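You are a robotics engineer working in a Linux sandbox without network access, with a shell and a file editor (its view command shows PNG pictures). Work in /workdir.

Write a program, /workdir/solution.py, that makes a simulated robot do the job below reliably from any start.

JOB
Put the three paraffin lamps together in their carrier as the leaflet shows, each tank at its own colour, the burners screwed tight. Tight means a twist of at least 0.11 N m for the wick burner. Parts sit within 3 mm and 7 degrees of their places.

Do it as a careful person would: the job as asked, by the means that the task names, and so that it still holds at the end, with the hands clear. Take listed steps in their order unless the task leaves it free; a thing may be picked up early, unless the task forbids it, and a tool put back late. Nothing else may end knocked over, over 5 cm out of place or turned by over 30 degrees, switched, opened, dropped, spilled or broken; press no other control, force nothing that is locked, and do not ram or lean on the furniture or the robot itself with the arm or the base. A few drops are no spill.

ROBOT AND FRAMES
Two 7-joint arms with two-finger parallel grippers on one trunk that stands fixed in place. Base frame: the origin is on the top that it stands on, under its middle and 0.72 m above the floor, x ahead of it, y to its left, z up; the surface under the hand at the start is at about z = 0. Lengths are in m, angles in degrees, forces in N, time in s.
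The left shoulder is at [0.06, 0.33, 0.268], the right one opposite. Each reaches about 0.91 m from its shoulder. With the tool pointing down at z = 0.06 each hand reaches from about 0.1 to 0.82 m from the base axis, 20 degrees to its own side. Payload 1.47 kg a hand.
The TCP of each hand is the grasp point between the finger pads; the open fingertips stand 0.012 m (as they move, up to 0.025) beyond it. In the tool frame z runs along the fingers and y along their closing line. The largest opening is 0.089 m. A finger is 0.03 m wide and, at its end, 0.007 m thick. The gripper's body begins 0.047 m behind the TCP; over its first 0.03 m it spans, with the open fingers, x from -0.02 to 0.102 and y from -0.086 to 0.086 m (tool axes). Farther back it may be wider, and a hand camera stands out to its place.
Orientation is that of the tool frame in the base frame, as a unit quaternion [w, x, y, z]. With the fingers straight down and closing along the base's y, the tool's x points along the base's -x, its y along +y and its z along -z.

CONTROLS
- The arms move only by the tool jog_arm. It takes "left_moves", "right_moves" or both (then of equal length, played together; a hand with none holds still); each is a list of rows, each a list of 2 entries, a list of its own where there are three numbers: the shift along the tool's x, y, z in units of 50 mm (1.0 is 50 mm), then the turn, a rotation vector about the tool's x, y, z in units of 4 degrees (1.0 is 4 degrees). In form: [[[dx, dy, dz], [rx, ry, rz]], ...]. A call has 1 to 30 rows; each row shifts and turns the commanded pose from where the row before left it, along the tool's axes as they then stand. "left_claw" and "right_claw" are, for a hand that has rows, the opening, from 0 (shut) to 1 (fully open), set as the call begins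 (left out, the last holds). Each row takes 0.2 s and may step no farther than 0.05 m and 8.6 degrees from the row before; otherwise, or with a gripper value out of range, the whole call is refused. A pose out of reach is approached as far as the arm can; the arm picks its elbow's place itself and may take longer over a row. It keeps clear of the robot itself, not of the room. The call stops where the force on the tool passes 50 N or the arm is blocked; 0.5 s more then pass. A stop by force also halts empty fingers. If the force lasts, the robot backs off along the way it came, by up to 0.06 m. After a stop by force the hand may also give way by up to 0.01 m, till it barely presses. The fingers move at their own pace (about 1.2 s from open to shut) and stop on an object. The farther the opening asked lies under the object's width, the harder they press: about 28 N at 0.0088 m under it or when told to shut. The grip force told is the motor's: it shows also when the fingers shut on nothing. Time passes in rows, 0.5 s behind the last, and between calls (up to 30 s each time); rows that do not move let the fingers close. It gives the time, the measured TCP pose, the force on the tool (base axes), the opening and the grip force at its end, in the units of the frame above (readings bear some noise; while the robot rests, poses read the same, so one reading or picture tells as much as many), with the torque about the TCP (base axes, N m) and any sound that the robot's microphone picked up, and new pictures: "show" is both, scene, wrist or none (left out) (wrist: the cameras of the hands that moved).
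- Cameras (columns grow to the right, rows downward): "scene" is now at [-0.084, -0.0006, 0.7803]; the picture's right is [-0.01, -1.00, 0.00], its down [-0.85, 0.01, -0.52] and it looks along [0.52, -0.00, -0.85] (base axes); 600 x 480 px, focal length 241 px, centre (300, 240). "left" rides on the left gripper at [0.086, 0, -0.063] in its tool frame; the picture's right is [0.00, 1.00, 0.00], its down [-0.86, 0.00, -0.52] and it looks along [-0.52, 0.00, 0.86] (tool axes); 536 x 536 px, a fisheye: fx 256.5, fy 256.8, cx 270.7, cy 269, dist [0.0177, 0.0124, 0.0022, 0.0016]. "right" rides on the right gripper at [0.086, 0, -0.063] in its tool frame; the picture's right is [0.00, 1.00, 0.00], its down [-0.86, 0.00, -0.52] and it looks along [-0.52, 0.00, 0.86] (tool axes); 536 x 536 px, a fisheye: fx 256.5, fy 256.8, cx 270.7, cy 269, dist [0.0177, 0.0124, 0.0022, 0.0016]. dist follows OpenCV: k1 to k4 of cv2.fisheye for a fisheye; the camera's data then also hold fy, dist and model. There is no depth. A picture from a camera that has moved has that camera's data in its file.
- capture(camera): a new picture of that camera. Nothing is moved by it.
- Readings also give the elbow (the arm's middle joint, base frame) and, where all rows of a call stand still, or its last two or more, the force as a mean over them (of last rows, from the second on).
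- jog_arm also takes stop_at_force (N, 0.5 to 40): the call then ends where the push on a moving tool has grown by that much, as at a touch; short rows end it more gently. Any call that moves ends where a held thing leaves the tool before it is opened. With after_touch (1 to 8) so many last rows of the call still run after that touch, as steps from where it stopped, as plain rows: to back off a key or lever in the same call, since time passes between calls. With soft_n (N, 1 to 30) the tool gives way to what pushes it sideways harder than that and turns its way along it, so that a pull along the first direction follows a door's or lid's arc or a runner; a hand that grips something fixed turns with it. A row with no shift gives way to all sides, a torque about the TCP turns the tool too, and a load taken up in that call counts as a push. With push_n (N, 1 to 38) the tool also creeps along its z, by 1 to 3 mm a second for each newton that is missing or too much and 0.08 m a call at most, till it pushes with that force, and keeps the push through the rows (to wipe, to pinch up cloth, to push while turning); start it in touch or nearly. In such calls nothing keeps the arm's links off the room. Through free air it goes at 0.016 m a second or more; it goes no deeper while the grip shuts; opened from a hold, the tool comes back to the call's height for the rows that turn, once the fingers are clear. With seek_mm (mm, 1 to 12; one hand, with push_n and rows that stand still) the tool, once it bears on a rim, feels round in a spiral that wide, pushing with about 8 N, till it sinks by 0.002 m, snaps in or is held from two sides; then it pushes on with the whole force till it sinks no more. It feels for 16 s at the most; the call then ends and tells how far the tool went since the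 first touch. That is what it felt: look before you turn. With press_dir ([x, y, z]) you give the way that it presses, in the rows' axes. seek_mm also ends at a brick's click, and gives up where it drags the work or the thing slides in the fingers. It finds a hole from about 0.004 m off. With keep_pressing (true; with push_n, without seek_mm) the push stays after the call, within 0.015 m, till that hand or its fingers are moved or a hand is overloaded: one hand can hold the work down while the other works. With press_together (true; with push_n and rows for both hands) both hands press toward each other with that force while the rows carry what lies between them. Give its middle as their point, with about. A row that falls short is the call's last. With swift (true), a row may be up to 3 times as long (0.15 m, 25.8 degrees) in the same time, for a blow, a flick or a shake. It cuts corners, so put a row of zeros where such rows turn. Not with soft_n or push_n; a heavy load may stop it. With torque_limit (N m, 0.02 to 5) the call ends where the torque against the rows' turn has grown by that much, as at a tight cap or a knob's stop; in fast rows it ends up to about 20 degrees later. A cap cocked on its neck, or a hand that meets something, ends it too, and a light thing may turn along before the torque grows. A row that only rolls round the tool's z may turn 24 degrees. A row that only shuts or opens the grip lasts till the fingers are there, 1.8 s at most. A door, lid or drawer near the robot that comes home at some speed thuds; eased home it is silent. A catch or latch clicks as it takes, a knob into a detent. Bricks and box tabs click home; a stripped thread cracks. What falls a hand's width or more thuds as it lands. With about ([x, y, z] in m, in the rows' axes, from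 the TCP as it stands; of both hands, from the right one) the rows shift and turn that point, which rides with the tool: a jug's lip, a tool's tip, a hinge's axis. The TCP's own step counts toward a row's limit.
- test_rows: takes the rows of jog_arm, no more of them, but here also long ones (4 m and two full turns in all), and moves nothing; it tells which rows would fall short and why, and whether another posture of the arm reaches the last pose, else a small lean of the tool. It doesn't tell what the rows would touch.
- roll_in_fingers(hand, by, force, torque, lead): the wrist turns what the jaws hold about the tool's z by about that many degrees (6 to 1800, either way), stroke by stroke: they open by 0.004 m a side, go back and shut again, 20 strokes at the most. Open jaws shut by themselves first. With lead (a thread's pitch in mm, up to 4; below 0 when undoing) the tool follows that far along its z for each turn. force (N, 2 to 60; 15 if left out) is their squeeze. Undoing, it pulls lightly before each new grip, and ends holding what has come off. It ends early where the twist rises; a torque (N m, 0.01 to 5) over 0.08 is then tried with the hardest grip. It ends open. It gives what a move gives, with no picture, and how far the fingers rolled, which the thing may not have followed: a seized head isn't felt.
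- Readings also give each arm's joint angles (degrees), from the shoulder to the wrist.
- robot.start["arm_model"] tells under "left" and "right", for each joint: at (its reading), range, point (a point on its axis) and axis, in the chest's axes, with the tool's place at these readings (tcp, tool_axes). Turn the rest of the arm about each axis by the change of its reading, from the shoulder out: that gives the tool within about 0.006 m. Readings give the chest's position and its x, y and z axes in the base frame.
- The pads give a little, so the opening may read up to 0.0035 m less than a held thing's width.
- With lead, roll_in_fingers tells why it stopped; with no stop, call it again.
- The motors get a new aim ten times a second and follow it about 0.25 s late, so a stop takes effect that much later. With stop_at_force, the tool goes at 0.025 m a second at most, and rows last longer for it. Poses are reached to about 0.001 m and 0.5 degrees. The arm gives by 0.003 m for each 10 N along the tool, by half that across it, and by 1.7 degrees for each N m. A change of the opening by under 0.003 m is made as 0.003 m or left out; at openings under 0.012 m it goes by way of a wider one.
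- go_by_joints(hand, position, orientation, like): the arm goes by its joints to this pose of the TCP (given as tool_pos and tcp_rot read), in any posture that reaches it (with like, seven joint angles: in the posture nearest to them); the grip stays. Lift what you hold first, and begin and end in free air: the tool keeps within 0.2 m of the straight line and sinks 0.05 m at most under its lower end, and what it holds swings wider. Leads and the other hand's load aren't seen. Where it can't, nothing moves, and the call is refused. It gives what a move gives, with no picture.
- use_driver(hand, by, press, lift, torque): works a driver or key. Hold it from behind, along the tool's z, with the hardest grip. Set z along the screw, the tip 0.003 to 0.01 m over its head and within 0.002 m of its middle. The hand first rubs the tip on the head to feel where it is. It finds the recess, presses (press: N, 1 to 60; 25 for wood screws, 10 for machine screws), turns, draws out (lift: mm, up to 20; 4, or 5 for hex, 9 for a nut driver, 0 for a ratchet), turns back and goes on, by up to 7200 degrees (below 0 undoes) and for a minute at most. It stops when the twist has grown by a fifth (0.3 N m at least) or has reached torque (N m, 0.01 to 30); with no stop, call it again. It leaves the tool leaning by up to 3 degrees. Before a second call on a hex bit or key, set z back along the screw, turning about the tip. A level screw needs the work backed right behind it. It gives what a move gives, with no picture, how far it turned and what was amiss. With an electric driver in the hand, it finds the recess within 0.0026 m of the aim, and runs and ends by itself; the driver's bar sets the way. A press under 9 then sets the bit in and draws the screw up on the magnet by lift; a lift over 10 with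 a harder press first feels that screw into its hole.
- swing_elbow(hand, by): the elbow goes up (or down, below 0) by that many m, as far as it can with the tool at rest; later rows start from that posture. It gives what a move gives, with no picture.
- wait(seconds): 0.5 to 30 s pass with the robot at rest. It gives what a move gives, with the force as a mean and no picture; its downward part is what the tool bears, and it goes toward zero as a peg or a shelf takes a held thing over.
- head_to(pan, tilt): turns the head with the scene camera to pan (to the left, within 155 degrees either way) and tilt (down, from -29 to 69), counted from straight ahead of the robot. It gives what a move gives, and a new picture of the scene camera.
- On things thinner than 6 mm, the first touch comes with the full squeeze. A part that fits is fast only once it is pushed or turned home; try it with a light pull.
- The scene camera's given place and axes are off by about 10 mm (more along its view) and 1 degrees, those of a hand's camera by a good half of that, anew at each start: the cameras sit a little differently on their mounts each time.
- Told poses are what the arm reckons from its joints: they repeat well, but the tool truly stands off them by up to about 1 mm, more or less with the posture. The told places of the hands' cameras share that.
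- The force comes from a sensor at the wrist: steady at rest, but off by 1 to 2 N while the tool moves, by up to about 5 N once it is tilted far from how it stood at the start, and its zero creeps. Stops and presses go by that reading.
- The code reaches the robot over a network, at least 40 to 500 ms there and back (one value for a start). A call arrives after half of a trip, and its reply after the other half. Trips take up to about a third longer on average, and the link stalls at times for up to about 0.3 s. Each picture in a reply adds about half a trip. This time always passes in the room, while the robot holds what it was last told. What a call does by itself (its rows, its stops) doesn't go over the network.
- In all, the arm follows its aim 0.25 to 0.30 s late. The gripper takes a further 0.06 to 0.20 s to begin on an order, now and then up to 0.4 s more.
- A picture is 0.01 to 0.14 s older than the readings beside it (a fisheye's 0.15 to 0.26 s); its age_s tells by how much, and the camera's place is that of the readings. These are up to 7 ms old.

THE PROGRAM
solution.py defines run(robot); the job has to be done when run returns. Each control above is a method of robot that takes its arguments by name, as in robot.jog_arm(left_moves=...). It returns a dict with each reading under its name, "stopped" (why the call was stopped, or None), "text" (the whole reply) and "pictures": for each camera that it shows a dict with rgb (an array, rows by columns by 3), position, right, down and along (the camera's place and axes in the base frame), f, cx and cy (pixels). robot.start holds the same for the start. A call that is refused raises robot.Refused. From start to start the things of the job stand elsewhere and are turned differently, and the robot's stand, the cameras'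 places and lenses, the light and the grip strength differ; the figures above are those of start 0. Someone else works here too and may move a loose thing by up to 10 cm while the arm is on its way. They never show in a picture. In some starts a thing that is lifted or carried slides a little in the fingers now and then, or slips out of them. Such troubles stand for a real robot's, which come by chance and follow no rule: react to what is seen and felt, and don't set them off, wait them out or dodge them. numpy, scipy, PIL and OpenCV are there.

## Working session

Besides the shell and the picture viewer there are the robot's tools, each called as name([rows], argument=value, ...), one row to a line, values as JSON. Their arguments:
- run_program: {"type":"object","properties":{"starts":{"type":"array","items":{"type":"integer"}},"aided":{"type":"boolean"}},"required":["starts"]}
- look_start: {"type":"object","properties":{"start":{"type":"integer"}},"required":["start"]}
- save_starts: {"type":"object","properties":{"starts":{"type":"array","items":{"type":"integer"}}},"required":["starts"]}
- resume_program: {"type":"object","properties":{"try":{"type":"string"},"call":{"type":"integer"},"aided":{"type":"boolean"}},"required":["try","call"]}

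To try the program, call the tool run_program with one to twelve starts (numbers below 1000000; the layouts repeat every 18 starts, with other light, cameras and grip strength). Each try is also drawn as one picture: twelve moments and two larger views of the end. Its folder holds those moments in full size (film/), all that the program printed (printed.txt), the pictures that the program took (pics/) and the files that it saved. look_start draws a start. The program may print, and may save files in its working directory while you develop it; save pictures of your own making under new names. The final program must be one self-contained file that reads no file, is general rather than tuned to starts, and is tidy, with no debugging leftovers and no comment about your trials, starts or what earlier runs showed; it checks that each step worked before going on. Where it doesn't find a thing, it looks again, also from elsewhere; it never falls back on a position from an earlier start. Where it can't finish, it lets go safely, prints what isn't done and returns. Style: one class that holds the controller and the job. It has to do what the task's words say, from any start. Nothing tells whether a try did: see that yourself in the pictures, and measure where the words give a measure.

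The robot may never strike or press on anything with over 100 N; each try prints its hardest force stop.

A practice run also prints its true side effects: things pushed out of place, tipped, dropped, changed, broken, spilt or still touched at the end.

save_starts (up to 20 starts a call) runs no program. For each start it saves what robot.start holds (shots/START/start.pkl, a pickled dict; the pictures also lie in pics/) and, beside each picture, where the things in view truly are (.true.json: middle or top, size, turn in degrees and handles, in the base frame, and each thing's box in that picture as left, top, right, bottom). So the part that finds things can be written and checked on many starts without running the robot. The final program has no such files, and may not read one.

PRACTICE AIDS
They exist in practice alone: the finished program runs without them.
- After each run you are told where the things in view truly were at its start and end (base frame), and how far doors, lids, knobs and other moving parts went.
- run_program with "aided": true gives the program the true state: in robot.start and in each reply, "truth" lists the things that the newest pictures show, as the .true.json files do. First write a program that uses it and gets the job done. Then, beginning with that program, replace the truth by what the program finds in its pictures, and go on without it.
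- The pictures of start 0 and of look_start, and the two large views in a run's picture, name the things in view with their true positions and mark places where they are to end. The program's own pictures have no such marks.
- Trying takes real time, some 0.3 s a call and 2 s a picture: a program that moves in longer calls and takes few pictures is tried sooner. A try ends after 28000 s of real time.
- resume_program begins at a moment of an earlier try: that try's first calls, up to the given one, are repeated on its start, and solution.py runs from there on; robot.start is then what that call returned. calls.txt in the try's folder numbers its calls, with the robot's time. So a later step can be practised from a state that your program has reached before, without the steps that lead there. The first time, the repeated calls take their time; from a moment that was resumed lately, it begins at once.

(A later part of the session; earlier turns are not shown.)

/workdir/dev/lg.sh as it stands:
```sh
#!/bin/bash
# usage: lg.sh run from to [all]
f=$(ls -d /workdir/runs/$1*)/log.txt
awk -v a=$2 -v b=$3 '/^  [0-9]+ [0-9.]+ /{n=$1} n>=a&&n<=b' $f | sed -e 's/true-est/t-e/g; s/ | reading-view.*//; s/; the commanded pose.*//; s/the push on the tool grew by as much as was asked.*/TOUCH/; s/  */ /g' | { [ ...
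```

```bash
cd /workdir; W=200 dev/lg.sh 027_start158 345 430 | grep -v "^PLAN\|BASE" | head -50; echo; W=200 dev/lg.sh 027_start160 285 362 | grep -v "^PLAN" | head -60
```

```text
TIPPED True t-e [-3.5 0.1 -0.5] tilt 5/0.0 yaw -90/-89.6
** tipped 345
TAKEOFF red False
TIPPED True t-e [-3.6 0.5 -0.5] tilt 5/0.0 yaw -89/-89.9
** tipped 347
TAKEOFF green False
TIPPED False t-e [-0.6 0.9 0.5] tilt 0/0.0 yaw -90/-89.7
** RETAKE 349 red reflector
GRASP True 0.0029 [-0.3 0.0 0.1]<0.0 0.3 0.0> t-e [-0.5 0.4 17.5] tilt 0/0.3 yaw -90/-89.5
LOWER reflector gap -0.1 off [0.7 0.2] t-e [-0.2 0.3 -17.4] tilt 0/0.2 yaw -90/-89.5
** RETAKE 357 green reflector
GRASP True 0.0029 [-0.1 0.0 0.3]<0.0 -0.0 0.0> t-e [-0.8 0.1 17.5] tilt 1/0.2 yaw -90/-89.7
LOWER reflector gap -0.2 off [0.2 0.3] t-e [-0.3 0.5 -17.3] tilt 0/0.3 yaw -90/-90.2
TIPPED False t-e [-0.8 0.6 0.5] tilt 0/0.0 yaw -90/-89.6
TIPPED False t-e [1.3 0.3 0.5] tilt 1/0.0 yaw -90/-89.7
TIPPED True t-e [0.8 0.4 0.5] tilt 3/0.0 yaw -90/-89.6
** tipped 371
TAKEOFF green False
** RETAKE 371 green reflector
GRASP True 0.0029 [-0.1 0.0 0.3]<0.0 -0.2 0.0> t-e [-1.0 -0.0 17.5] tilt 0/0.0 yaw -90/-90.0
LOWER reflector gap -0.1 off [0.5 0.3] t-e [-0.3 1.5 -17.4] tilt 0/0.2 yaw -90/-90.0
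TIPPED False t-e [-0.7 0.8 0.5] tilt 0/0.0 yaw -90/-89.6
TIPPED False t-e [1.2 -0.3 0.5] tilt 1/0.0 yaw -90/-89.6
TIPPED True t-e [-2.7 0.5 -0.5] tilt 3/0.0 yaw -90/-89.6
** tipped 385
TAKEOFF green False
** RETAKE 385 green reflector
GRASP True 0.0029 [0.0 0.0 0.0]<0.0 0.1 0.0> t-e [-0.4 -0.2 17.5] tilt 0/0.1 yaw -90/-89.6
LOWER reflector gap 0.0 off [0.2 0.3] t-e [0.0 1.1 -17.5] tilt 0/0.4 yaw -89/-89.2
TIPPED False t-e [-0.6 0.7 0.5] tilt 0/0.0 yaw -90/-89.5
TIPPED False t-e [0.9 -0.2 0.5] tilt 1/0.0 yaw -90/-89.7
TIPPED True t-e [1.7 1.2 -0.5] tilt 5/0.0 yaw -89/-89.4
** tipped 399
TAKEOFF green False
** RETAKE 399 green reflector
GRASP True 0.0029 [0.5 0.0 -0.2]<0.0 -0.3 0.0> t-e [-0.7 0.4 17.5] tilt 0/0.2 yaw -89/-89.0
LOWER reflector gap 0.2 off [-0.2 -0.0] t-e [-0.6 0.6 -17.7] tilt 0/0.2 yaw -90/-89.6
TIPPED False t-e [-0.9 0.5 0.5] tilt 0/0.0 yaw -90/-89.3
TIPPED False t-e [1.1 -0.1 0.5] tilt 1/0.0 yaw -90/-89.8
TIPPED True t-e [2.4 0.6 -0.5] tilt 5/0.0 yaw -89/-89.4
** tipped 413
TAKEOFF green False
** RETAKE 413 green reflector
GRASP True 0.0029 [-0.9 0.0 -0.7]<0.0 -0.3 0.0> t-e [-0.9 -0.2 17.5] tilt 0/0.2 yaw -89/-89.4
LOWER reflector gap -0.1 off [0.4 0.1] t-e [-0.7 0.8 -17.4] tilt 0/0.3 yaw -90/-89.8
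TIPPED False t-e [-0.6 0.5 0.5] tilt 0/0.0 yaw -90/-89.3
TIPPED False t-e [1.0 0.1 0.5] tilt 1/0.0 yaw -90/-89.8
TIPPED False t-e [-1.4 0.2 0.5] tilt 0/0.0 yaw -90/-89.4
INSTALL red chimney 1050.8

SLOT 0.43 t-e [0.8 -3.7 0.5] tilt 2/0.6 yaw -88/-89.4
GRASP True 0.0032 [0.4 0.0 0.3]<0.0 -0.0 0.0> t-e [3.5 0.0 -1.1] tilt 1/0.5 yaw -89/-89.5
BASE blue tank True [1.1 -0.4 -0.0]<0.0 0.0 -0.1> like 0.41 t-e [0.0 0.5 -0.0] tilt 0/0.0 yaw -89/-89.7
HELD reflector prior: t-e [4.5 0.1 -0.2] tilt 1/0.4 yaw -90/-89.8 | moved [0.0 0.0 0.0] foot [0.0 0.0 0.0] like 0.17 swung 0.0
LOWER reflector gap 18.1 off [1.0 -1.0] t-e [0.3 -3.8 0.4] tilt 0/0.2 yaw -89/-89.4
** rim 293 reflector 18
BASE blue tank True [0.0 0.0 0.0]<0.0 0.0 0.0> like 0.37 t-e [0.0 0.5 -0.0] tilt 0/0.0 yaw -90/-89.7
HELD reflector prior: t-e [4.0 -0.2 -0.4] tilt 0/0.1 yaw -89/-89.4 | moved [0.0 0.0 0.0] foot [0.0 0.0 0.0] like 0.14 swung 0.0
LOWER reflector gap 15.4 off [0.6 2.2] t-e [-0.3 -4.0 0.1] tilt 1/0.8 yaw -90/-89.9
** rim 297 reflector 15
BASE blue tank True [0.0 0.0 0.0]<0.0 0.0 0.0> like 0.36 t-e [0.0 -0.5 -0.0] tilt 0/0.0 yaw -91/-89.7
HELD reflector prior: t-e [4.5 -0.6 -1.1] tilt 0/0.3 yaw -90/-89.9 | moved [0.0 0.0 0.0] foot [0.0 0.0 0.0] like 0.15 swung 0.0
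LOWER reflector gap 16.0 off [-0.0 2.4] t-e [0.1 -4.7 -0.5] tilt 0/0.3 yaw -90/-89.5
** rim 301 reflector 16
BASE blue tank True [0.0 0.0 0.0]<0.0 0.0 0.0> like 0.37 t-e [0.0 -0.5 -0.0] tilt 0/0.0 yaw -91/-89.7
HELD reflector prior: t-e [4.4 -0.2 -1.3] tilt 0/0.0 yaw -90/-89.6 | moved [0.0 0.0 0.0] foot [0.0 0.0 0.0] like 0.17 swung 0.0
LOWER reflector gap 18.0 off [1.0 0.6] t-e [-0.5 -4.3 0.5] tilt 0/0.0 yaw -90/-89.6
** rim 305 reflector 18
BASE blue tank True [0.0 0.0 0.0]<0.0 0.0 0.0> like 0.34 t-e [0.0 -0.5 -0.0] tilt 0/0.0 yaw -91/-89.7
HELD reflector prior: t-e [3.9 -0.0 -0.6] tilt 0/0.0 yaw -90/-89.6 | moved [0.0 0.0 0.0] foot [0.0 0.0 0.0] like 0.18 swung 0.0
LOWER reflector gap 0.1 off [-0.1 1.2] t-e [0.6 -4.7 0.4] tilt 0/0.1 yaw -90/-90.0
BASE red tank True [1.1 -0.2 0.0]<0.0 0.0 0.1> like 0.53 t-e [-0.0 -1.0 -0.0] tilt 0/0.0 yaw -89/-89.6
TIPPED False t-e [-0.7 -0.2 0.5] tilt 0/0.0 yaw -89/-89.6
BASE green tank True [1.1 -0.3 -0.0]<0.0 0.0 0.1> like 0.55 t-e [-0.3 -0.3 -0.0] tilt 0/0.1 yaw -89/-90.0
TIPPED False t-e [-1.0 0.6 0.5] tilt 0/0.0 yaw -90/-90.0
BASE blue tank True [1.6 -0.1 0.0]<0.0 0.0 -0.1> like 0.42 t-e [-1.5 -0.4 -0.0] tilt 0/0.0 yaw -91/-89.8
TIPPED True t-e [1.8 -0.5 -0.5] tilt 5/0.0 yaw -91/-89.8
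** tipped 318
TAKEOFF blue False
** RETAKE 318 blue reflector
BASE blue tank True [-0.3 -0.2 -0.0]<0.0 0.0 -0.0> like 0.23 t-e [-1.3 -0.2 -0.0] tilt 0/0.0 yaw -91/-89.8
GRASP True 0.0028 [-0.7 0.0 0.3]<0.0 0.0 0.0> t-e [0.3 0.1 17.5] tilt 1/0.3 yaw -90/-89.8
LOWER reflector gap 0.0 off [0.6 0.2] t-e [-0.3 -0.5 -17.5] tilt 0/0.3 yaw -90/-89.8
BASE red tank True [-0.1 0.1 0.0]<0.0 0.0 0.1> like 0.53 t-e [0.1 -1.1 -0.0] tilt 0/0.0 yaw -89/-89.5
TIPPED False t-e [-0.6 -0.4 0.5] tilt 0/0.0 yaw -89/-89.5
BASE green tank True [0.3 -0.1 -0.0]<0.0 0.0 0.2> like 0.54 t-e [-0.6 -0.2 -0.0] tilt 0/0.1 yaw -89/-89.8
TIPPED False t-e [-1.3 0.7 0.5] tilt 0/0.0 yaw -90/-89.8
BASE blue tank True [0.3 -0.2 0.0]<0.0 0.0 0.0> like 0.35 t-e [-0.6 0.0 -0.0] tilt 0/0.0 yaw -90/-89.8
TIPPED True t-e [-4.3 -0.1 -0.5] tilt 5/0.0 yaw -90/-89.8
** tipped 332
TAKEOFF blue False
** RETAKE 332 blue reflector
BASE blue tank True [-0.7 -0.6 -0.0]<0.0 0.0 -0.0> like 0.28 t-e [0.1 0.6 -0.0] tilt 0/0.0 yaw -90/-89.8
GRASP True 0.0028 [0.1 0.0 0.3]<0.0 -0.0 0.0> t-e [-0.6 0.1 17.5] tilt 0/0.0 yaw -90/-89.7
LOWER reflector gap -0.2 off [0.7 0.1] t-e [-0.3 0.4 -17.3] tilt 0/0.0 yaw -90/-89.7
BASE red tank True [-0.3 0.3 0.0]<0.0 0.0 0.1> like 0.53 t-e [0.3 -1.4 -0.0] tilt 0/0.0 yaw -89/-89.3
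TIPPED False t-e [-0.3 -0.7 0.5] tilt 0/0.0 yaw -89/-89.3
BASE green tank True [0.1 0.1 -0.0]<0.0 0.0 0.2> like 0.55 t-e [-0.7 -0.3 -0.0] tilt 0/0.1 yaw -89/-89.6
TIPPED False t-e [-1.4 0.5 0.5] tilt 0/0.0 yaw -90/-89.6
BASE blue tank True [0.8 0.7 0.0]<0.0 0.0 0.0> like 0.45 t-e [-0.7 -0.0 -0.0] tilt 0/0.0 yaw -90/-89.8
TIPPED True t-e [1.6 -0.1 -0.5] tilt 3/0.0 yaw -90/-89.8
** tipped 346
TAKEOFF blue False
** RETAKE 346 blue reflector
BASE blue tank True [-0.2 -0.3 0.0]<0.0 0.0 -0.1> like 0.27 t-e [-0.4 0.3 -0.0] tilt 0/0.0 yaw -90/-89.8
GRASP True 0.0032 [0.1 0.0 -0.5]<0.0 0.3 0.0> t-e [-0.1 0.4 17.5] tilt 0/0.2 yaw -90/-90.0
LOWER reflector gap 0.1 off [0.4 0.2] t-e [-0.5 -0.0 -17.6] tilt 0/0.1 yaw -90/-90.0
BASE red tank True [0.2 -0.1 0.0]<0.0 0.0 0.1> like 0.55 t-e [0.1 -1.3 -0.0] tilt 0/0.0 yaw -89/-89.3
TIPPED False t-e [-0.6 -0.6 0.5] tilt 0/0.0 yaw -89/-89.3
BASE green tank True [0.3 0.1 -0.0]<0.0 0.0 0.1> like 0.61 t-e [-1.0 -0.4 -0.0] tilt 0/0.1 yaw -89/-89.5
```

```bash
cd /workdir; wc -l src/*.py; cat src/a_head.py src/b_shapes.py src/c_motion.py
```

```text
  133 src/a_head.py
  284 src/b_shapes.py
  310 src/c_motion.py
  277 src/d_vision.py
  155 src/e_job.py
  134 src/f_plan.py
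  309 src/g_job.py
 1602 total
"""Assemble three paraffin lamps in their carrier with two arms and their wrist cameras.

Poses are 4 x 4 matrices in the base frame, lengths are in metres and angles in radians unless
a name says otherwise. A part's frame has its origin in the middle of its foot and z along its axis.
"""
import contextlib
import functools
import itertools
import math
from types import SimpleNamespace as Record

import cv2
import numpy as np
from scipy import ndimage
from scipy.sparse.csgraph import dijkstra
from scipy.spatial import ConvexHull, cKDTree
from scipy.spatial.transform import Rotation

HANDS = ("left", "right")
OTHER = {"left": "right", "right": "left"}
FULL_OPENING = 0.089
PARKED = np.radians([90, -8, -88, 68, 0, 110])
UP = np.array([0.0, 0.0, 1.0])
DOWNWARD = np.diag([-1.0, 1.0, -1.0, 1.0])


def shift(x=0.0, y=0.0, z=0.0):
    pose = np.eye(4)
    pose[:3, 3] = x, y, z
    return pose


def turn(axis, degrees):
    pose = np.eye(4)
    pose[:3, :3] = Rotation.from_euler(axis, degrees, degrees=True).as_matrix()
    return pose


def nudge(step):
    """The pose made of a shift and a rotation vector."""
    pose = shift(*step[:3])
    pose[:3, :3] = Rotation.from_rotvec(step[3:6]).as_matrix()
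    return pose


def invert(pose):
    return np.linalg.inv(pose)


def apply(pose, points):
    return np.asarray(points) @ pose[:3, :3].T + pose[:3, 3]


def unit(vectors):
    return vectors / np.maximum(np.linalg.norm(vectors, axis=-1, keepdims=True), 1e-12)


def angle(a, b):
    """Degrees between two directions."""
    return np.degrees(np.arccos(np.clip(np.sum(unit(a) * unit(b), -1), -1, 1)))


def heading(vector):
    return math.degrees(math.atan2(vector[1], vector[0]))


def blend(start, end, share):
    """The pose part way along the straight line and the shortest turn between two poses."""
    pose = start @ nudge(np.r_[0, 0, 0, share * Rotation.from_matrix(start[:3, :3].T @ end[:3, :3]).as_rotvec()])
    pose[:3, 3] += share * (end[:3, 3] - start[:3, 3])
    return pose


def box(x, y, z, colour=None, bevel=0.0):
    """A box between the given limits."""
    low, high = np.array([x, y, z], float).T
    half = (high - low) / 2
    corners = [signs * (half - bevel * cut) for signs in itertools.product((-1, 1), repeat=3) for cut in 1 - np.eye(3)]
    return Record(pose=shift(*(low + high) / 2), half=half, round=False, colour=colour, corners=np.array(corners))


def rod(profile, colour=None):
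    """A body turned about the z axis from pairs of radius and height."""
    radii, heights = np.array(profile, float).T
    middle, around = (heights[0] + heights[-1]) / 2, np.linspace(0, 2 * np.pi, 28, endpoint=False)
    corners = [(1.004 * r * math.cos(a), 1.004 * r * math.sin(a), z - middle) for r, z in profile for a in around]
    return Record(pose=shift(z=middle), half=np.array([radii.max(), radii.max(), heights[-1] - middle]), round=True,
                  colour=colour, corners=np.array(corners))


def tube(radius, z0, z1, colour=None):
    return rod([(radius, z0), (radius, z1)], colour)


def placed(pose, solids):
    return [Record(**{**vars(solid), "pose": pose @ solid.pose}) for solid in solids]


def distance(points, solids, limit=0.1):
    """Signed distance from points to the nearest solid, not told beyond the limit."""
    flat = np.ascontiguousarray(points.reshape(-1, 3).T, np.float32)
    best = np.full(flat.shape[1], float(limit))
    poses, halves = np.array([solid.pose for solid in solids]), np.array([solid.half for solid in solids])
    middles, reaches = poses[:, :3, 3], np.einsum("nab,nb->na", np.abs(poses[:, :3, :3]), halves) + limit
    for i in np.flatnonzero(np.all((middles - reaches < flat.max(1)) & (middles + reaches > flat.min(1)), 1)):
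        offsets = flat - np.float32(middles[i, :, None])
        near = np.flatnonzero(np.all(np.abs(offsets) < np.float32(reaches[i, :, None]), 0))
        local = np.abs(poses[i, :3, :3].T @ offsets[:, near])
        if solids[i].round:
            local[0], local[1] = np.hypot(local[0], local[1]), -1.0
        local -= halves[i, :, None]
        best[near] = np.minimum(best[near], np.linalg.norm(np.maximum(local, 0), axis=0) + np.minimum(local.max(0), 0))
    return best.reshape(points.shape[:-1])


def fingertip(opening):
    """How far the fingertips stand beyond the TCP at this opening."""
    return math.sqrt(0.055 ** 2 - (0.035465 - (FULL_OPENING - opening) / 2) ** 2) - 0.030


def gripper_balls(opening):
    """Rows of x, y, z and radius that fill the gripper, in the tool frame."""
    tip, half, wide = fingertip(opening), opening / 2, 0.0563 + 0.356 * opening
    side = [(x, half + 0.0035, tip - z, 0.0035)
            for x in (-0.0125, -0.006, 0, 0.006, 0.0125) for z in (0.0035, 0.011, 0.019, 0.027, 0.035)]
    side += [(x, half + 0.0065, tip - z, 0.006) for x in (-0.004, 0.004) for z in (0.015, 0.025, 0.035)]
    side += [(0, y, z, 0.015) for y, z in np.linspace((half + 0.007, tip - 0.052), (wide - 0.014, -0.058), 3)]
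    side += [(0.006, 0.028, z, 0.031) for z in (-0.076, -0.1, -0.125)]
    side += [(-0.032, 0.015, -0.1, 0.028), (0, 0.045, -0.16, 0.016)]
    middle = [(0.006, 0, -0.076, 0.029), (0, 0, -0.15, 0.047), (0.093, 0, -0.072, 0.022), (0.093, 0, -0.085, 0.022),
              (0.068, 0, -0.1, 0.012), (0.048, 0, -0.113, 0.012)]
    side = np.array(side)
    return np.vstack([side, side * [1, -1, 1, 1], middle])


PAINTS = ("red", "green", "blue")
COLOURS = (*PAINTS, "brass", "copper", "black", "white", "board", "glass", "rim", None)
WOOD_TINT = (0.15, 0.0, -0.24)
POCKETS = {"red": 0.096, "green": 0.0, "blue": -0.096}
SLOTS = (-0.088, 0.0, 0.088)
BITES = ((0.008, 0), (0.002, 0), (0.004, 0.007), (0.004, -0.007), (0.008, 0.01), (0.008, -0.01))
SHAPES = {
    **{paint + " tank": [
        box((-0.0267, 0.0267), (-0.0267, 0.0267), (0, 0.04), paint, 0.0023), tube(0.012, 0.04, 0.046, "brass"),
        tube(0.0075, 0.046, 0.0461, "black"), box((0.027, 0.0374), (-0.0098, 0.0098), (0.02, 0.04), "brass"),
        box((0.0292, 0.0348), (-0.0052, 0.0052), (0.04, 0.0401), "black")] for paint in PAINTS},
    "burner": [tube(0.0027, 0, 0.0203, "white"), tube(0.0065, 0.0203, 0.027, "brass"), tube(0.0119, 0.027, 0.035, "brass"),
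               tube(0.0211, 0.035, 0.0464, "brass"), tube(0.004, 0.0464, 0.057, "brass"), tube(0.0031, 0.057, 0.06, "black")],
    "dome": [rod([(0.0131, 0), (0.0131, 0.0194), (0.0088, 0.0251)], "copper"), tube(0.0056, 0.0251, 0.0252, "black")],
    "reflector": [box((-0.0008, 0.0008), (-0.0049, 0.0049), (0, 0.042), "brass"),
                  *placed(shift(z=0.0665) @ turn("y", 90), [tube(0.0261, -0.0015, 0.0015), tube(0.0264, 0, 0.0001, "rim")])],
    "fallen reflector": [box((-0.0008, 0.0008), (-0.0049, 0.0049), (0, 0.042), "brass"),
                         *placed(shift(z=0.0665) @ turn("y", 90), [tube(0.0261, -0.0015, 0.0015, "white")])],
    "chimney": [rod([(0.0182, 0), (0.0187, 0.011)], "glass"),
                rod([(0.0187, 0.011), (0.022, 0.025), (0.0228, 0.035), (0.0223, 0.041), (0.02, 0.051), (0.0156, 0.066)], "glass"),
                rod([(0.0156, 0.066), (0.0148, 0.096)], "glass"), tube(0.0136, 0.096, 0.0961, "rim")],
    "carrier": [box((-0.05, 0.05), (-0.15, 0.15), (0, 0.0283)),
                *[box((-0.03, 0.03), (y - 0.004, y + 0.004), (0.028, 0.052)) for y in (-0.141, 0.141)],
                *[box((-0.0484, -0.0372), (y - 0.029, y + 0.029), (0.0283, 0.0285), paint) for paint, y in POCKETS.items()]],
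    "leaflet": [box((0, 0.195), (-0.21, 0.21), (0, 0.001), "white"),
                *placed(turn("y", 29), [box((0, 0.002), (-0.21, 0.21), (0, 0.305), "white"),
                                        box((0.002, 0.06), (-0.2, 0.2), (0.04, 0.26))])],
    "rack": [box((-0.128, 0.128), (-0.051, 0.153), (0, 0.008), "board"), box((-0.12, 0.12), (-0.02, 0.02), (0, 0.038)),
             *[solid for x in SLOTS for solid in placed(shift(x), [tube(0.007, 0.038, 0.0381, "black")])]],
    "rail": [box((-0.127, 0.127), (-0.029, 0.173), (0, 0.008), "board"), box((-0.121, 0.121), (-0.016, 0.016), (0, 0.026))],
    "room": [box((-2, 2), (-2, 2), (-1, 0)), box((-2, 2), (-1, -0.62), (0, 0.25)), box((-2, 2), (-1, -0.595), (0.222, 0.25)),
             box((-2, 2), (-1, -0.635), (0, 0.6)), box((-2, 2), (-1, -0.665), (0, 2)),
             box((-2, -0.39), (-1, -0.46), (0, 2)), box((0.48, 2), (-1, -0.46), (0, 2))],
    "stand": [tube(0.055, 0, 0.1), box((-0.12, 0.088), (-0.04, 0.04), (0.08, 0.125)),
              box((-0.25, -0.04), (-0.08, 0.08), (0.68, 0.9)),
              *placed(shift(0.005, 0, 0.11) @ turn("y", -13), [tube(0.03, 0, 0.7)]),
              *[solid for y in (-0.33, 0.33) for solid in placed(shift(0.06, y), [
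                  tube(0.066, 0, 0.012), tube(0.048, 0, 0.15), box((-0.11, 0), (-0.03, 0.03), (0, 0.06))])]],
}
# The colour and blob size by which a part is spotted, the height of its middle, the tilts at which it can come to rest,
# and the likeness that is enough to believe in it.
LOOKS = {
    **{paint + " tank": Record(colour=paint, size=0.022, middle=0.022, tilts=(0, 90, 160), enough=0.5) for paint in PAINTS},
    "burner": Record(colour="brass", size=0.013, middle=0.04, tilts=(0, 62, 148), enough=0.32),
    "dome": Record(colour="copper", size=0.009, middle=0.012, tilts=(0, 90, 180), enough=0.5),
    "chimney": Record(colour="glass", size=0.012, middle=0.04, tilts=(0, 98), enough=0.42),
    "reflector": Record(colour="white", size=0.018, middle=0.0665, tilts=(90,), enough=0.2),
}
# The steps in the leaflet's order. A part's seat is given on the carrier or on its tank. It enters that by so much,
# and is pushed with so many newtons till the slack or less is left.
STEPS = {
    "tank": Record(spins=2, seat=shift(-0.0045, 0, 0.014), entry=0.0145, push=12, slack=0.005),
    "burner": Record(spins=18, seat=shift(z=0.019), entry=0.027, push=5, slack=0.012),
    "dome": Record(spins=18, seat=shift(z=0.057), entry=0.022, push=4, slack=0.004),
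    "reflector": Record(spins=2, seat=shift(0.032, 0, 0.022), entry=0.018, push=5, slack=0.009),
    "chimney": Record(spins=18, seat=shift(z=0.057), entry=0.025, push=4, slack=0.004),
}


def hold(width, middle, frame=DOWNWARD, pitches=(20, 140), bites=BITES, cost=0.0, press=0.0):
    """A way to hold a part across a width, with the tool in a frame at the middle of that width.

    The tool may pitch by so much for a seat and for a stopover. A bite tells how deep the middle lies between the fingers
    and how far to their side. The hand comes lower by the press, so that the fingers slide on the table.
    """
    return Record(width=width, middle=middle, frame=frame, pitches=pitches, bites=bites, cost=cost, press=press)


HOLDS = {
    "tank": (hold(0.0541, (0, 0, 0.029)), hold(0.0641, (0.005, 0, 0.029), turn("z", 90) @ DOWNWARD, cost=2)),
    "burner": (hold(0.0422, (0, 0, 0.042), pitches=(70, 140)),
               hold(0.0114, (0, 0, 0.0407), DOWNWARD @ turn("x", 90) @ shift(z=-0.0211), (-1, 10), BITES[:1], cost=10)),
    "dome": (hold(0.0269, (0, 0, 0.0185)),),
    "reflector": (hold(0.003, (0, 0, 0.068), turn("z", 90) @ DOWNWARD, (50, -1)),
                  hold(0.0522, (0, 0, 0.0665), DOWNWARD, (70, 90), ((-0.001, 0.0125), (-0.001, -0.0125)), 8, 0.002)),
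    "chimney": (hold(0.0296, (0, 0, 0.083)),),
}
HOVER = 0.06
SPARE = 0.01
TIGHTENING = 0.16
THREAD_DEGREES = 600
RETAKES = 6
CLEAR_CHANGE = 0.0012
CELL = 0.004
FLOOR_PLAN = np.stack(np.meshgrid(np.arange(-0.16, 0.8, CELL), np.arange(-0.84, 0.84, CELL), indexing="ij"), -1)


@functools.cache
def mesh(kind):
    """Face planes of a shape's convex pieces, and points along their edges with the two faces that meet there."""
    planes, starts, rows = [], [], []
    for solid in SHAPES[kind]:
        hull = ConvexHull(apply(solid.pose, solid.corners))
        faces, index = np.unique(hull.equations.round(7), axis=0, return_inverse=True)
        starts.append(len(planes))
        planes.extend(faces)
        spacing = max(0.002, solid.half.max() / 20)
        for face, (triangle, neighbours) in enumerate(zip(hull.simplices, hull.neighbors)):
            for k, neighbour in enumerate(neighbours):
                if solid.colour and index[face] < index[neighbour]:
                    a, b = hull.points[np.delete(triangle, k)]
                    count = max(round(np.linalg.norm(b - a) / spacing), int(solid.round))
                    rows += [(*(a + (b - a) * (i + 0.5) / count), *(b - a), *solid.pose[:3, 3], starts[-1] + index[face],
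                              starts[-1] + index[neighbour], COLOURS.index(solid.colour)) for i in range(count)]
    rows, tips = np.reshape(rows, (-1, 12)), np.vstack([apply(s.pose, s.corners) for s in SHAPES[kind]])
    return Record(planes=np.array(planes), starts=starts, colours=np.array([COLOURS.index(s.colour) for s in SHAPES[kind]]),
                  points=rows[:, :3], along=rows[:, 3:6], middles=rows[:, 6:9], faces=rows[:, 9:11].astype(int),
                  colour=rows[:, 11].astype(int), corners=tips, radius=np.linalg.norm(tips, axis=1).max())


def depths(kind, eye, rays):
    """How far rays from the eye run before they enter each piece of a shape, all in the shape's frame."""
    shape = mesh(kind)
    toward = rays @ shape.planes[:, :3].T + 1e-12
    reach = -(shape.planes[:, :3] @ eye + shape.planes[:, 3]) / toward
    enter = np.maximum.reduceat(np.where(toward < 0, reach, 0), shape.starts, 1)
    leave = np.minimum.reduceat(np.where(toward > 0, reach, np.inf), shape.starts, 1)
    return np.where(enter < leave, enter, np.inf)


def outline(kind, eye):
    """Points of a shape's colour borders as seen from the eye, with their outward directions and colours."""
    shape = mesh(kind)
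    facing = (shape.planes[:, :3] @ eye + shape.planes[:, 3] > 0)[shape.faces]
    on = facing[:, 0] != facing[:, 1]
    points, colours = shape.points[on], shape.colour[on]
    outward = unit(np.cross(points - eye, shape.along[on]))
    outward *= np.sign(np.sum(outward * (points - shape.middles[on]), 1, keepdims=True))
    beside = depths(kind, eye, unit(points + 0.0004 * outward - eye))
    nearest = beside.min(1)
    merged = np.isfinite(nearest) & (shape.colours[beside.argmin(1)] == colours)
    keep = ~merged & (nearest > np.linalg.norm(points - eye, axis=1) - 0.001)
    untinted = np.where(colours == COLOURS.index("glass"), 0.0027, 0)[:, None]
    return (points - untinted * outward)[keep], outward[keep], colours[keep]


def project(view, points):
    """Pixels at which a fisheye view shows these points."""
    local = (np.asarray(points) - view.pose[:3, 3]) @ view.pose[:3, :3]
    radius = np.hypot(local[..., 0], local[..., 1])
    off_axis = np.minimum(np.arctan2(radius, local[..., 2]), 1.6)
    bent = off_axis * np.polyval(view.lens, off_axis ** 2)
    return local[..., :2] * (bent / np.maximum(radius, 1e-12))[..., None] * view.focal + view.centre
< truncated lines 288-498 >
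...       upper, fore = unit(points[2] - shoulder), axes[4] * np.sign((wrist - elbow) @ axes[4])
        a, b, c = axes[[1, 3, 5]] * np.array([[1], [-1], [-1]]) * (1 if hand == "right" else -1)
        bend = wrist - 0.3425 * fore
        spine = [(shoulder * [1, 1, 0], 0, 0), (shoulder, 0, 0.05), (shoulder + 0.065 * a, 1, 0.052),
                 (shoulder + 0.06 * a + 0.118 * upper, 2, 0.052), (shoulder + 0.11 * upper - 0.005 * a, 2, 0.052),
                 (shoulder + 0.21 * upper, 2, 0.046),
                 (0.4 * elbow + 0.6 * (shoulder + 0.255 * upper) - 0.014 * b, 3, 0.046),
                 (elbow - 0.017 * b, 3, 0.046), (elbow + 0.068 * b, 3, 0.045), (bend + 0.098 * fore + 0.062 * b, 4, 0.043),
                 (bend + 0.09 * fore, 4, 0.045), (bend + 0.185 * fore, 4, 0.042),
                 (wrist + 0.05 * c - 0.085 * fore, 5, 0.033), (wrist + 0.048 * c, 5, 0.039), (wrist - 0.022 * c, 5, 0.042),
                 (flange - 0.1 * tool[:3, 2] - 0.006 * c, 6, 0.047), (flange, 6, 0.042)]
        balls = np.array([(*point, 1, radius + 0.005, link) for (p, _, _), (q, link, radius) in zip(spine, spine[1:])
                          for point in np.linspace(q, p, int(np.linalg.norm(q - p) / 0.045) + 1, endpoint=False)])
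        arm = Record(at=np.radians(model["at"]), limits=np.radians(model["range"]).T, points=points, axes=axes,
                     twists=twists, tool=tool, balls=balls[:, :4], radii=balls[:, 4], link=balls[:, 5].astype(int))
        seeds = self.random.normal([0, -0.2, 0, 2.1, 0, 1.3, 0], [1.2, 0.7, 0.7, 0.6, 0.9, 0.7, 0], (40000, 7))
        arm.seeds = seeds[np.all((seeds > arm.limits[0]) & (seeds < arm.limits[1]), 1)]
        arm.seed_tools = self.links(arm, arm.seeds)[:, 7] @ tool
        arm.seed_tree = cKDTree(np.c_[arm.seed_tools[:, :3, 3], 0.25 * arm.seed_tools[:, :3, 2]])
        return arm

    @staticmethod
    def links(arm, postures):
        """How each link has moved from the model's posture, for a batch of postures."""
        frames = np.tile(np.eye(4), (len(postures), 8, 1, 1))
        for j, twist in enumerate(arm.twists):
            a = (postures[:, j] - arm.at[j])[:, None, None]
            frames[:, j + 1] = frames[:, j] @ (np.eye(4) + np.sin(a) * twist + (1 - np.cos(a)) * (twist @ twist))
        return frames

    def solve(self, arm, goals, postures, rounds=14):
        """Damped inverse kinematics for a batch. Gives the postures and which of them reach their goals."""
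        for _ in range(rounds):
            frames = self.links(arm, postures)
            tools = frames[:, 7] @ arm.tool
            axes = np.einsum("njab,jb->nja", frames[:, :7, :3, :3], arm.axes)
            points = np.einsum("njab,jb->nja", frames[:, :7, :3, :3], arm.points) + frames[:, :7, :3, 3]
            twist = np.cross(tools[:, :3, :3], goals[:, :3, :3], axis=1).sum(2) / 2
            error = np.c_[goals[:, :3, 3] - tools[:, :3, 3], 0.3 * twist]
            jacobian = np.concatenate([np.cross(axes, tools[:, None, :3, 3] - points), 0.3 * axes], 2)
            normal = jacobian.transpose(0, 2, 1) @ jacobian + 2e-4 * np.eye(6)
            step = (jacobian @ np.linalg.solve(normal, error[..., None]))[..., 0]
            step *= 0.4 / np.maximum(np.abs(step).max(1, keepdims=True), 0.4)
            postures = np.clip(postures + step, arm.limits[0] + 0.03, arm.limits[1] - 0.03)
        return postures, np.abs(tools - goals).max((1, 2)) < 5e-4

    def seeds(self, hand, goals, count):
        arm = self.arms[hand]
        index = arm.seed_tree.query(np.c_[goals[:, :3, 3], 0.25 * goals[:, :3, 2]], count - 1)[1]
        present = np.broadcast_to(self.joints(hand), (len(goals), 1, 7))
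        postures = np.concatenate([arm.seeds[index], present], 1)
        tools = (self.links(arm, postures.reshape(-1, 7))[:, 7] @ arm.tool).reshape(len(goals), count, 4, 4)
        along = np.einsum("ksab,ka->ksb", tools[..., :3, :2], goals[:, :3, 0])
        roll = np.arctan2(along[..., 1], along[..., 0]) * np.sign(arm.axes[6] @ arm.tool[:3, 2])
        postures[..., 6] = (postures[..., 6] + roll + np.pi) % (2 * np.pi) - np.pi
        return postures.reshape(-1, 7)

    # Keeping clear

    def solids(self, without=()):
        """Everything on and around the table that isn't in a hand, and the space that hasn't been seen to be free."""
        loose = [t for t in self.things if not any(t is u for u in (*without, *self.held.values()))]
        unknown = [box((-1, 1), (-1, 1), (0, 0.095))] if self.unexplored else []
        if self.room.pose is None:
            unknown += [box((-3, 3), (-3, -0.5), (-3, 3)), box((0.39, 1), (-1, 1), (0, 0.27))]
        return [solid for thing in loose for solid in placed(thing.pose, SHAPES[thing.kind])] + unknown

    def surroundings(self, hand, without=(), parked=True):
        """What a hand has to keep clear of: the things, and the other arm as it stands or will stand when parked."""
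        other = OTHER[hand]
        balls = self.robot_balls(other, np.r_[PARKED, self.joints(other)[6]] if parked else self.joints(other))
        return Record(solids=self.solids(without), balls=balls[balls[:, 3] > 0.01] + [0, 0, 0, 0.015])

    def hand_balls(self, hand, opening=None):
        """Balls that fill the gripper and what it holds, in the tool frame."""
        balls = gripper_balls(self.opening(hand) if opening is None else opening)
        part = self.held[hand]
        if part is None:
            return balls
        load = [(*apply(part.grip @ s.pose, point), s.half.min()) for s in SHAPES[part.kind]
                for point in np.array(np.meshgrid(*[np.unique([h, 0, -h]) for h in s.half - s.half.min()])).reshape(3, -1).T]
        return np.vstack([balls, load])

    def robot_balls(self, hand, posture):
        """Balls that fill an arm and its gripper, in the base frame."""
        arm, balls = self.arms[hand], gripper_balls(self.opening(hand))
        frames = self.links(arm, posture[None])[0]
        tool = self.tool(hand) if np.array_equal(posture, self.joints(hand)) else frames[7] @ arm.tool
        return np.vstack([np.c_[np.einsum("mab,mb->ma", frames[arm.link, :3], arm.balls), arm.radii],
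                          np.c_[apply(tool, balls[:, :3]), balls[:, 3]]])

    @staticmethod
    def room_at(centres, around, limit):
        """Free space around points, not told beyond the limit."""
        room, flat = distance(centres, around.solids, limit), centres.reshape(-1, 3).T.copy()
        outside = np.linalg.norm(around.balls[:, :3] - np.clip(around.balls[:, :3], flat.min(1), flat.max(1)), axis=1)
        for ball in around.balls[outside < around.balls[:, 3] + limit]:
            room = np.minimum(room, np.linalg.norm(flat - ball[:3, None], axis=0).reshape(room.shape) - ball[3])
        return room

    def hand_gaps(self, tools, balls, around):
        """Free space around each ball of the hand, for a batch of tool poses."""
        return self.room_at(balls[:, :3] @ tools[:, :3, :3].transpose(0, 2, 1) + tools[:, None, :3, 3], around, 0.07) - balls[:, 3]

    def arm_gaps(self, arm, frames, around):
        """Free space around the moving links, toward the room, the other arm and the arm's own trunk."""
        centres = np.einsum("nmab,mb->nma", frames[:, arm.link, :3], arm.balls)
        moving, inner, outer = arm.link > 0, arm.link <= 2, arm.link >= 5
        elbow_play = 0.015 * np.isin(arm.link, (3, 4))
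        gaps = self.room_at(centres[:, moving], around, 0.14) - (arm.radii + elbow_play)[moving]
        bulk = gripper_balls(FULL_OPENING)
        bulk = bulk[bulk[:, 3] > 0.01]
        tools = frames[:, 7] @ arm.tool
        ends = np.concatenate([centres[:, outer], bulk[:, :3] @ tools[:, :3, :3].transpose(0, 2, 1) + tools[:, None, :3, 3]], 1)
        own = (np.linalg.norm(ends[:, :, None] - centres[:, None, inner], axis=3) - arm.radii[inner]).min(2)
        return np.c_[gaps, own - np.r_[arm.radii[outer], bulk[:, 3] + 0.02]]

    def rate(self, hand, paths, balls, around, margin=0.001, tries=14):
        """Best postures for each candidate path of tool poses, and its cost (infinite where it can't be done)."""
        arm, paths = self.arms[hand], np.array(paths)
        count, length = paths.shape[:2]
        if count > 100:
            halves = [self.rate(hand, half, balls, around, margin, tries) for half in np.array_split(paths, 2)]
            return [np.concatenate(results) for results in zip(*halves)]
        best, costs, free = np.zeros((count, length, 7)), np.full(count, np.inf), np.arange(count)
        for tested in (balls[balls[:, 3] > 0.01], balls):
            gaps = self.hand_gaps(paths[free].reshape(-1, 4, 4), tested, around).reshape(len(free), -1)
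            free, gaps = free[gaps.min(1) > margin], gaps[gaps.min(1) > margin]
            if len(free) == 0:
                return best, costs
        closeness = np.exp(-gaps / np.tile(0.002 + 0.3 * balls[:, 3], length))
        costs[free] = 3 * closeness.max(1) + 0.2 * closeness.sum(1) / length
        postures, chain, strain = self.seeds(hand, paths[free, 0], tries), [], 0
        for i in range(length):
            postures, reached = self.solve(arm, np.repeat(paths[free, i], tries, 0), postures, 8 if i else 16)
            room = self.arm_gaps(arm, self.links(arm, postures), around).min(1)
            slack = np.minimum(postures - arm.limits[0], arm.limits[1] - postures)
            here = (6 * np.exp(-np.maximum(room, 0) / 0.015) + 4 * np.exp(-slack / 0.08).sum(1)
                    + 0.3 * postures[:, 2] ** 2 + 0.1 * postures[:, 4] ** 2 + 2 * np.exp(-(postures[:, 5] / 0.3) ** 2))
            strain = np.maximum(strain, np.where(reached & (room > 0.004) & (slack.min(1) > 0.05), here, np.inf))
            chain.append(postures)
        strain = strain + 0.12 * np.abs(chain[0] - self.joints(hand)) @ [2, 2, 2, 2, 2, 2, 1]
        pick = np.arange(len(free)) * tries + strain.reshape(-1, tries).argmin(1)
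        best[free], costs[free] = np.stack(chain, 1)[pick], costs[free] + strain[pick]
        return best, costs

    def route(self, hand, goal, samples, margin):
        """Postures that lead to the goal posture by straight moves of the joints, or None."""
        arm, around, balls = self.arms[hand], self.surroundings(hand, parked=False), self.hand_balls(hand)
        start = self.joints(hand)

        def gaps(postures):
            frames = self.links(arm, postures)
            tools = frames[:, 7] @ arm.tool
            return np.c_[self.hand_gaps(tools, balls, around), self.arm_gaps(arm, frames, around)], tools

        end_gaps, ends = gaps(np.array([start, goal]))
        steepest = angle(ends[:, :3, 2], -UP).max() + (15 if self.held[hand] else 60)

        def is_free(a, b):
            postures = np.linspace(a, b, int(np.abs(b - a).max() / 0.03) + 2)
            room, tools = gaps(postures)
            away = np.abs(postures[:, None] - [start, goal]).max(2)[..., None]
            needed = np.minimum(margin, (end_gaps - 0.002 + 0.02 * away).min(1))
            return np.all(room > needed) and angle(tools[:, :3, 2], -UP).max() < steepest

        if is_free(start, goal):
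            return [goal]
        shares = np.r_[0, 1, 0, 1, self.random.uniform(0, 1, samples)]
        spread = np.r_[0, 0, 0, 0, self.random.uniform(0, 0.12, samples)]
        lifts = np.r_[0.06, 0.06, 0.15, 0.15, self.random.uniform(0.03, 0.3, samples)]
        seeds = start + shares[:, None] * (goal - start) + 5 * spread[:, None] * self.random.normal(size=(len(shares), 7))
        goals = self.links(arm, seeds)[:, 7] @ arm.tool
        for pose, share, wide, lift in zip(goals, shares, spread, lifts):
            line = blend(ends[0], ends[1], share)
            axis = np.cross(pose[:3, 2], line[:3, 2])
            pose[:] = nudge(np.r_[0, 0, 0, unit(axis) * np.radians(angle(pose[:3, 2], line[:3, 2]))]) @ pose
            pose[:3, 3] = line[:3, 3] + lift * UP + wide * self.random.normal(size=3) * [1, 1, 0]
        postures, reached = self.solve(arm, goals, seeds)
        nodes = np.vstack([start, goal, postures[reached & (gaps(postures)[0].min(1) > 0.01)]])
        lengths = np.linalg.norm((nodes[:, None] - nodes) * [1, 1, 1, 1, 0.7, 0.7, 0.3], axis=2) + 0.3
        cleared = {(0, 1): False}
        for _ in range(4 * samples):
            for (i, j), free in cleared.items():
                if not free:
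                    lengths[i, j] = lengths[j, i] = 0
            before, way = dijkstra(lengths, indices=1, return_predecessors=True)[1], [0]
            while before[way[-1]] >= 0:
                way.append(before[way[-1]])
            if len(way) == 1:
                break
            for edge in (tuple(sorted(pair)) for pair in zip(way, way[1:])):
                if edge not in cleared:
                    cleared[edge] = is_free(*nodes[list(edge)])
                if not cleared[edge]:
                    break
            else:
                return list(nodes[way[1:]])
        return None

    def travel(self, hand, goal):
        """Go to a posture through free air, in hops short enough to stay on the checked way."""
        arm, finer = self.arms[hand], 1
        for samples, margin in ((30, 0.018), (100, 0.018), (100, 0.012), (200, 0.008)):
            way = self.route(hand, goal, samples, margin)
            if way is None:
                continue
            try:
                for a, b in zip([self.joints(hand)] + way, way):
                    hops = finer * (int(np.max(np.abs(b - a) / [1, 0.8, 1, 0.8, 1.2, 1, 2.6])) + 1)
                    for posture in np.linspace(a, b, hops + 1)[1:]:
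                        pose = self.links(arm, posture[None])[0, 7] @ arm.tool
                        x, y, z, w = Rotation.from_matrix(pose[:3, :3]).as_quat().tolist()
                        if self.command("go_by_joints", hand=hand, position=pose[:3, 3].tolist(), orientation=[w, x, y, z],
                                        like=np.degrees(posture).tolist())["stopped"]:
                            return False
                return True
            except self.robot.Refused:
                finer *= 2
                self.rise(hand, 0.02)
        return False

    def go_to_best(self, hand, poses, penalties=0.0, margin=0.012):
        """Go to the most convenient of several tool poses. Gives its index, or None."""
        self.park(OTHER[hand])
        postures, costs = self.rate(hand, [[pose] for pose in poses], self.hand_balls(hand), self.surroundings(hand), margin)
        costs = costs + penalties
        for i in np.argsort(costs)[:4]:
            if np.isfinite(costs[i]) and self.travel(hand, postures[i, 0]):
                return i
        return None

    def park(self, hand):
        """Raise an arm out of the other's way, with its shoulder turned to the back."""
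        return self.is_parked(hand) or self.travel(hand, np.r_[PARKED, self.joints(hand)[6]])

    def is_parked(self, hand):
        return np.abs(PARKED - self.joints(hand)[:6])[[1, 3, 5]].max() < 0.05
```

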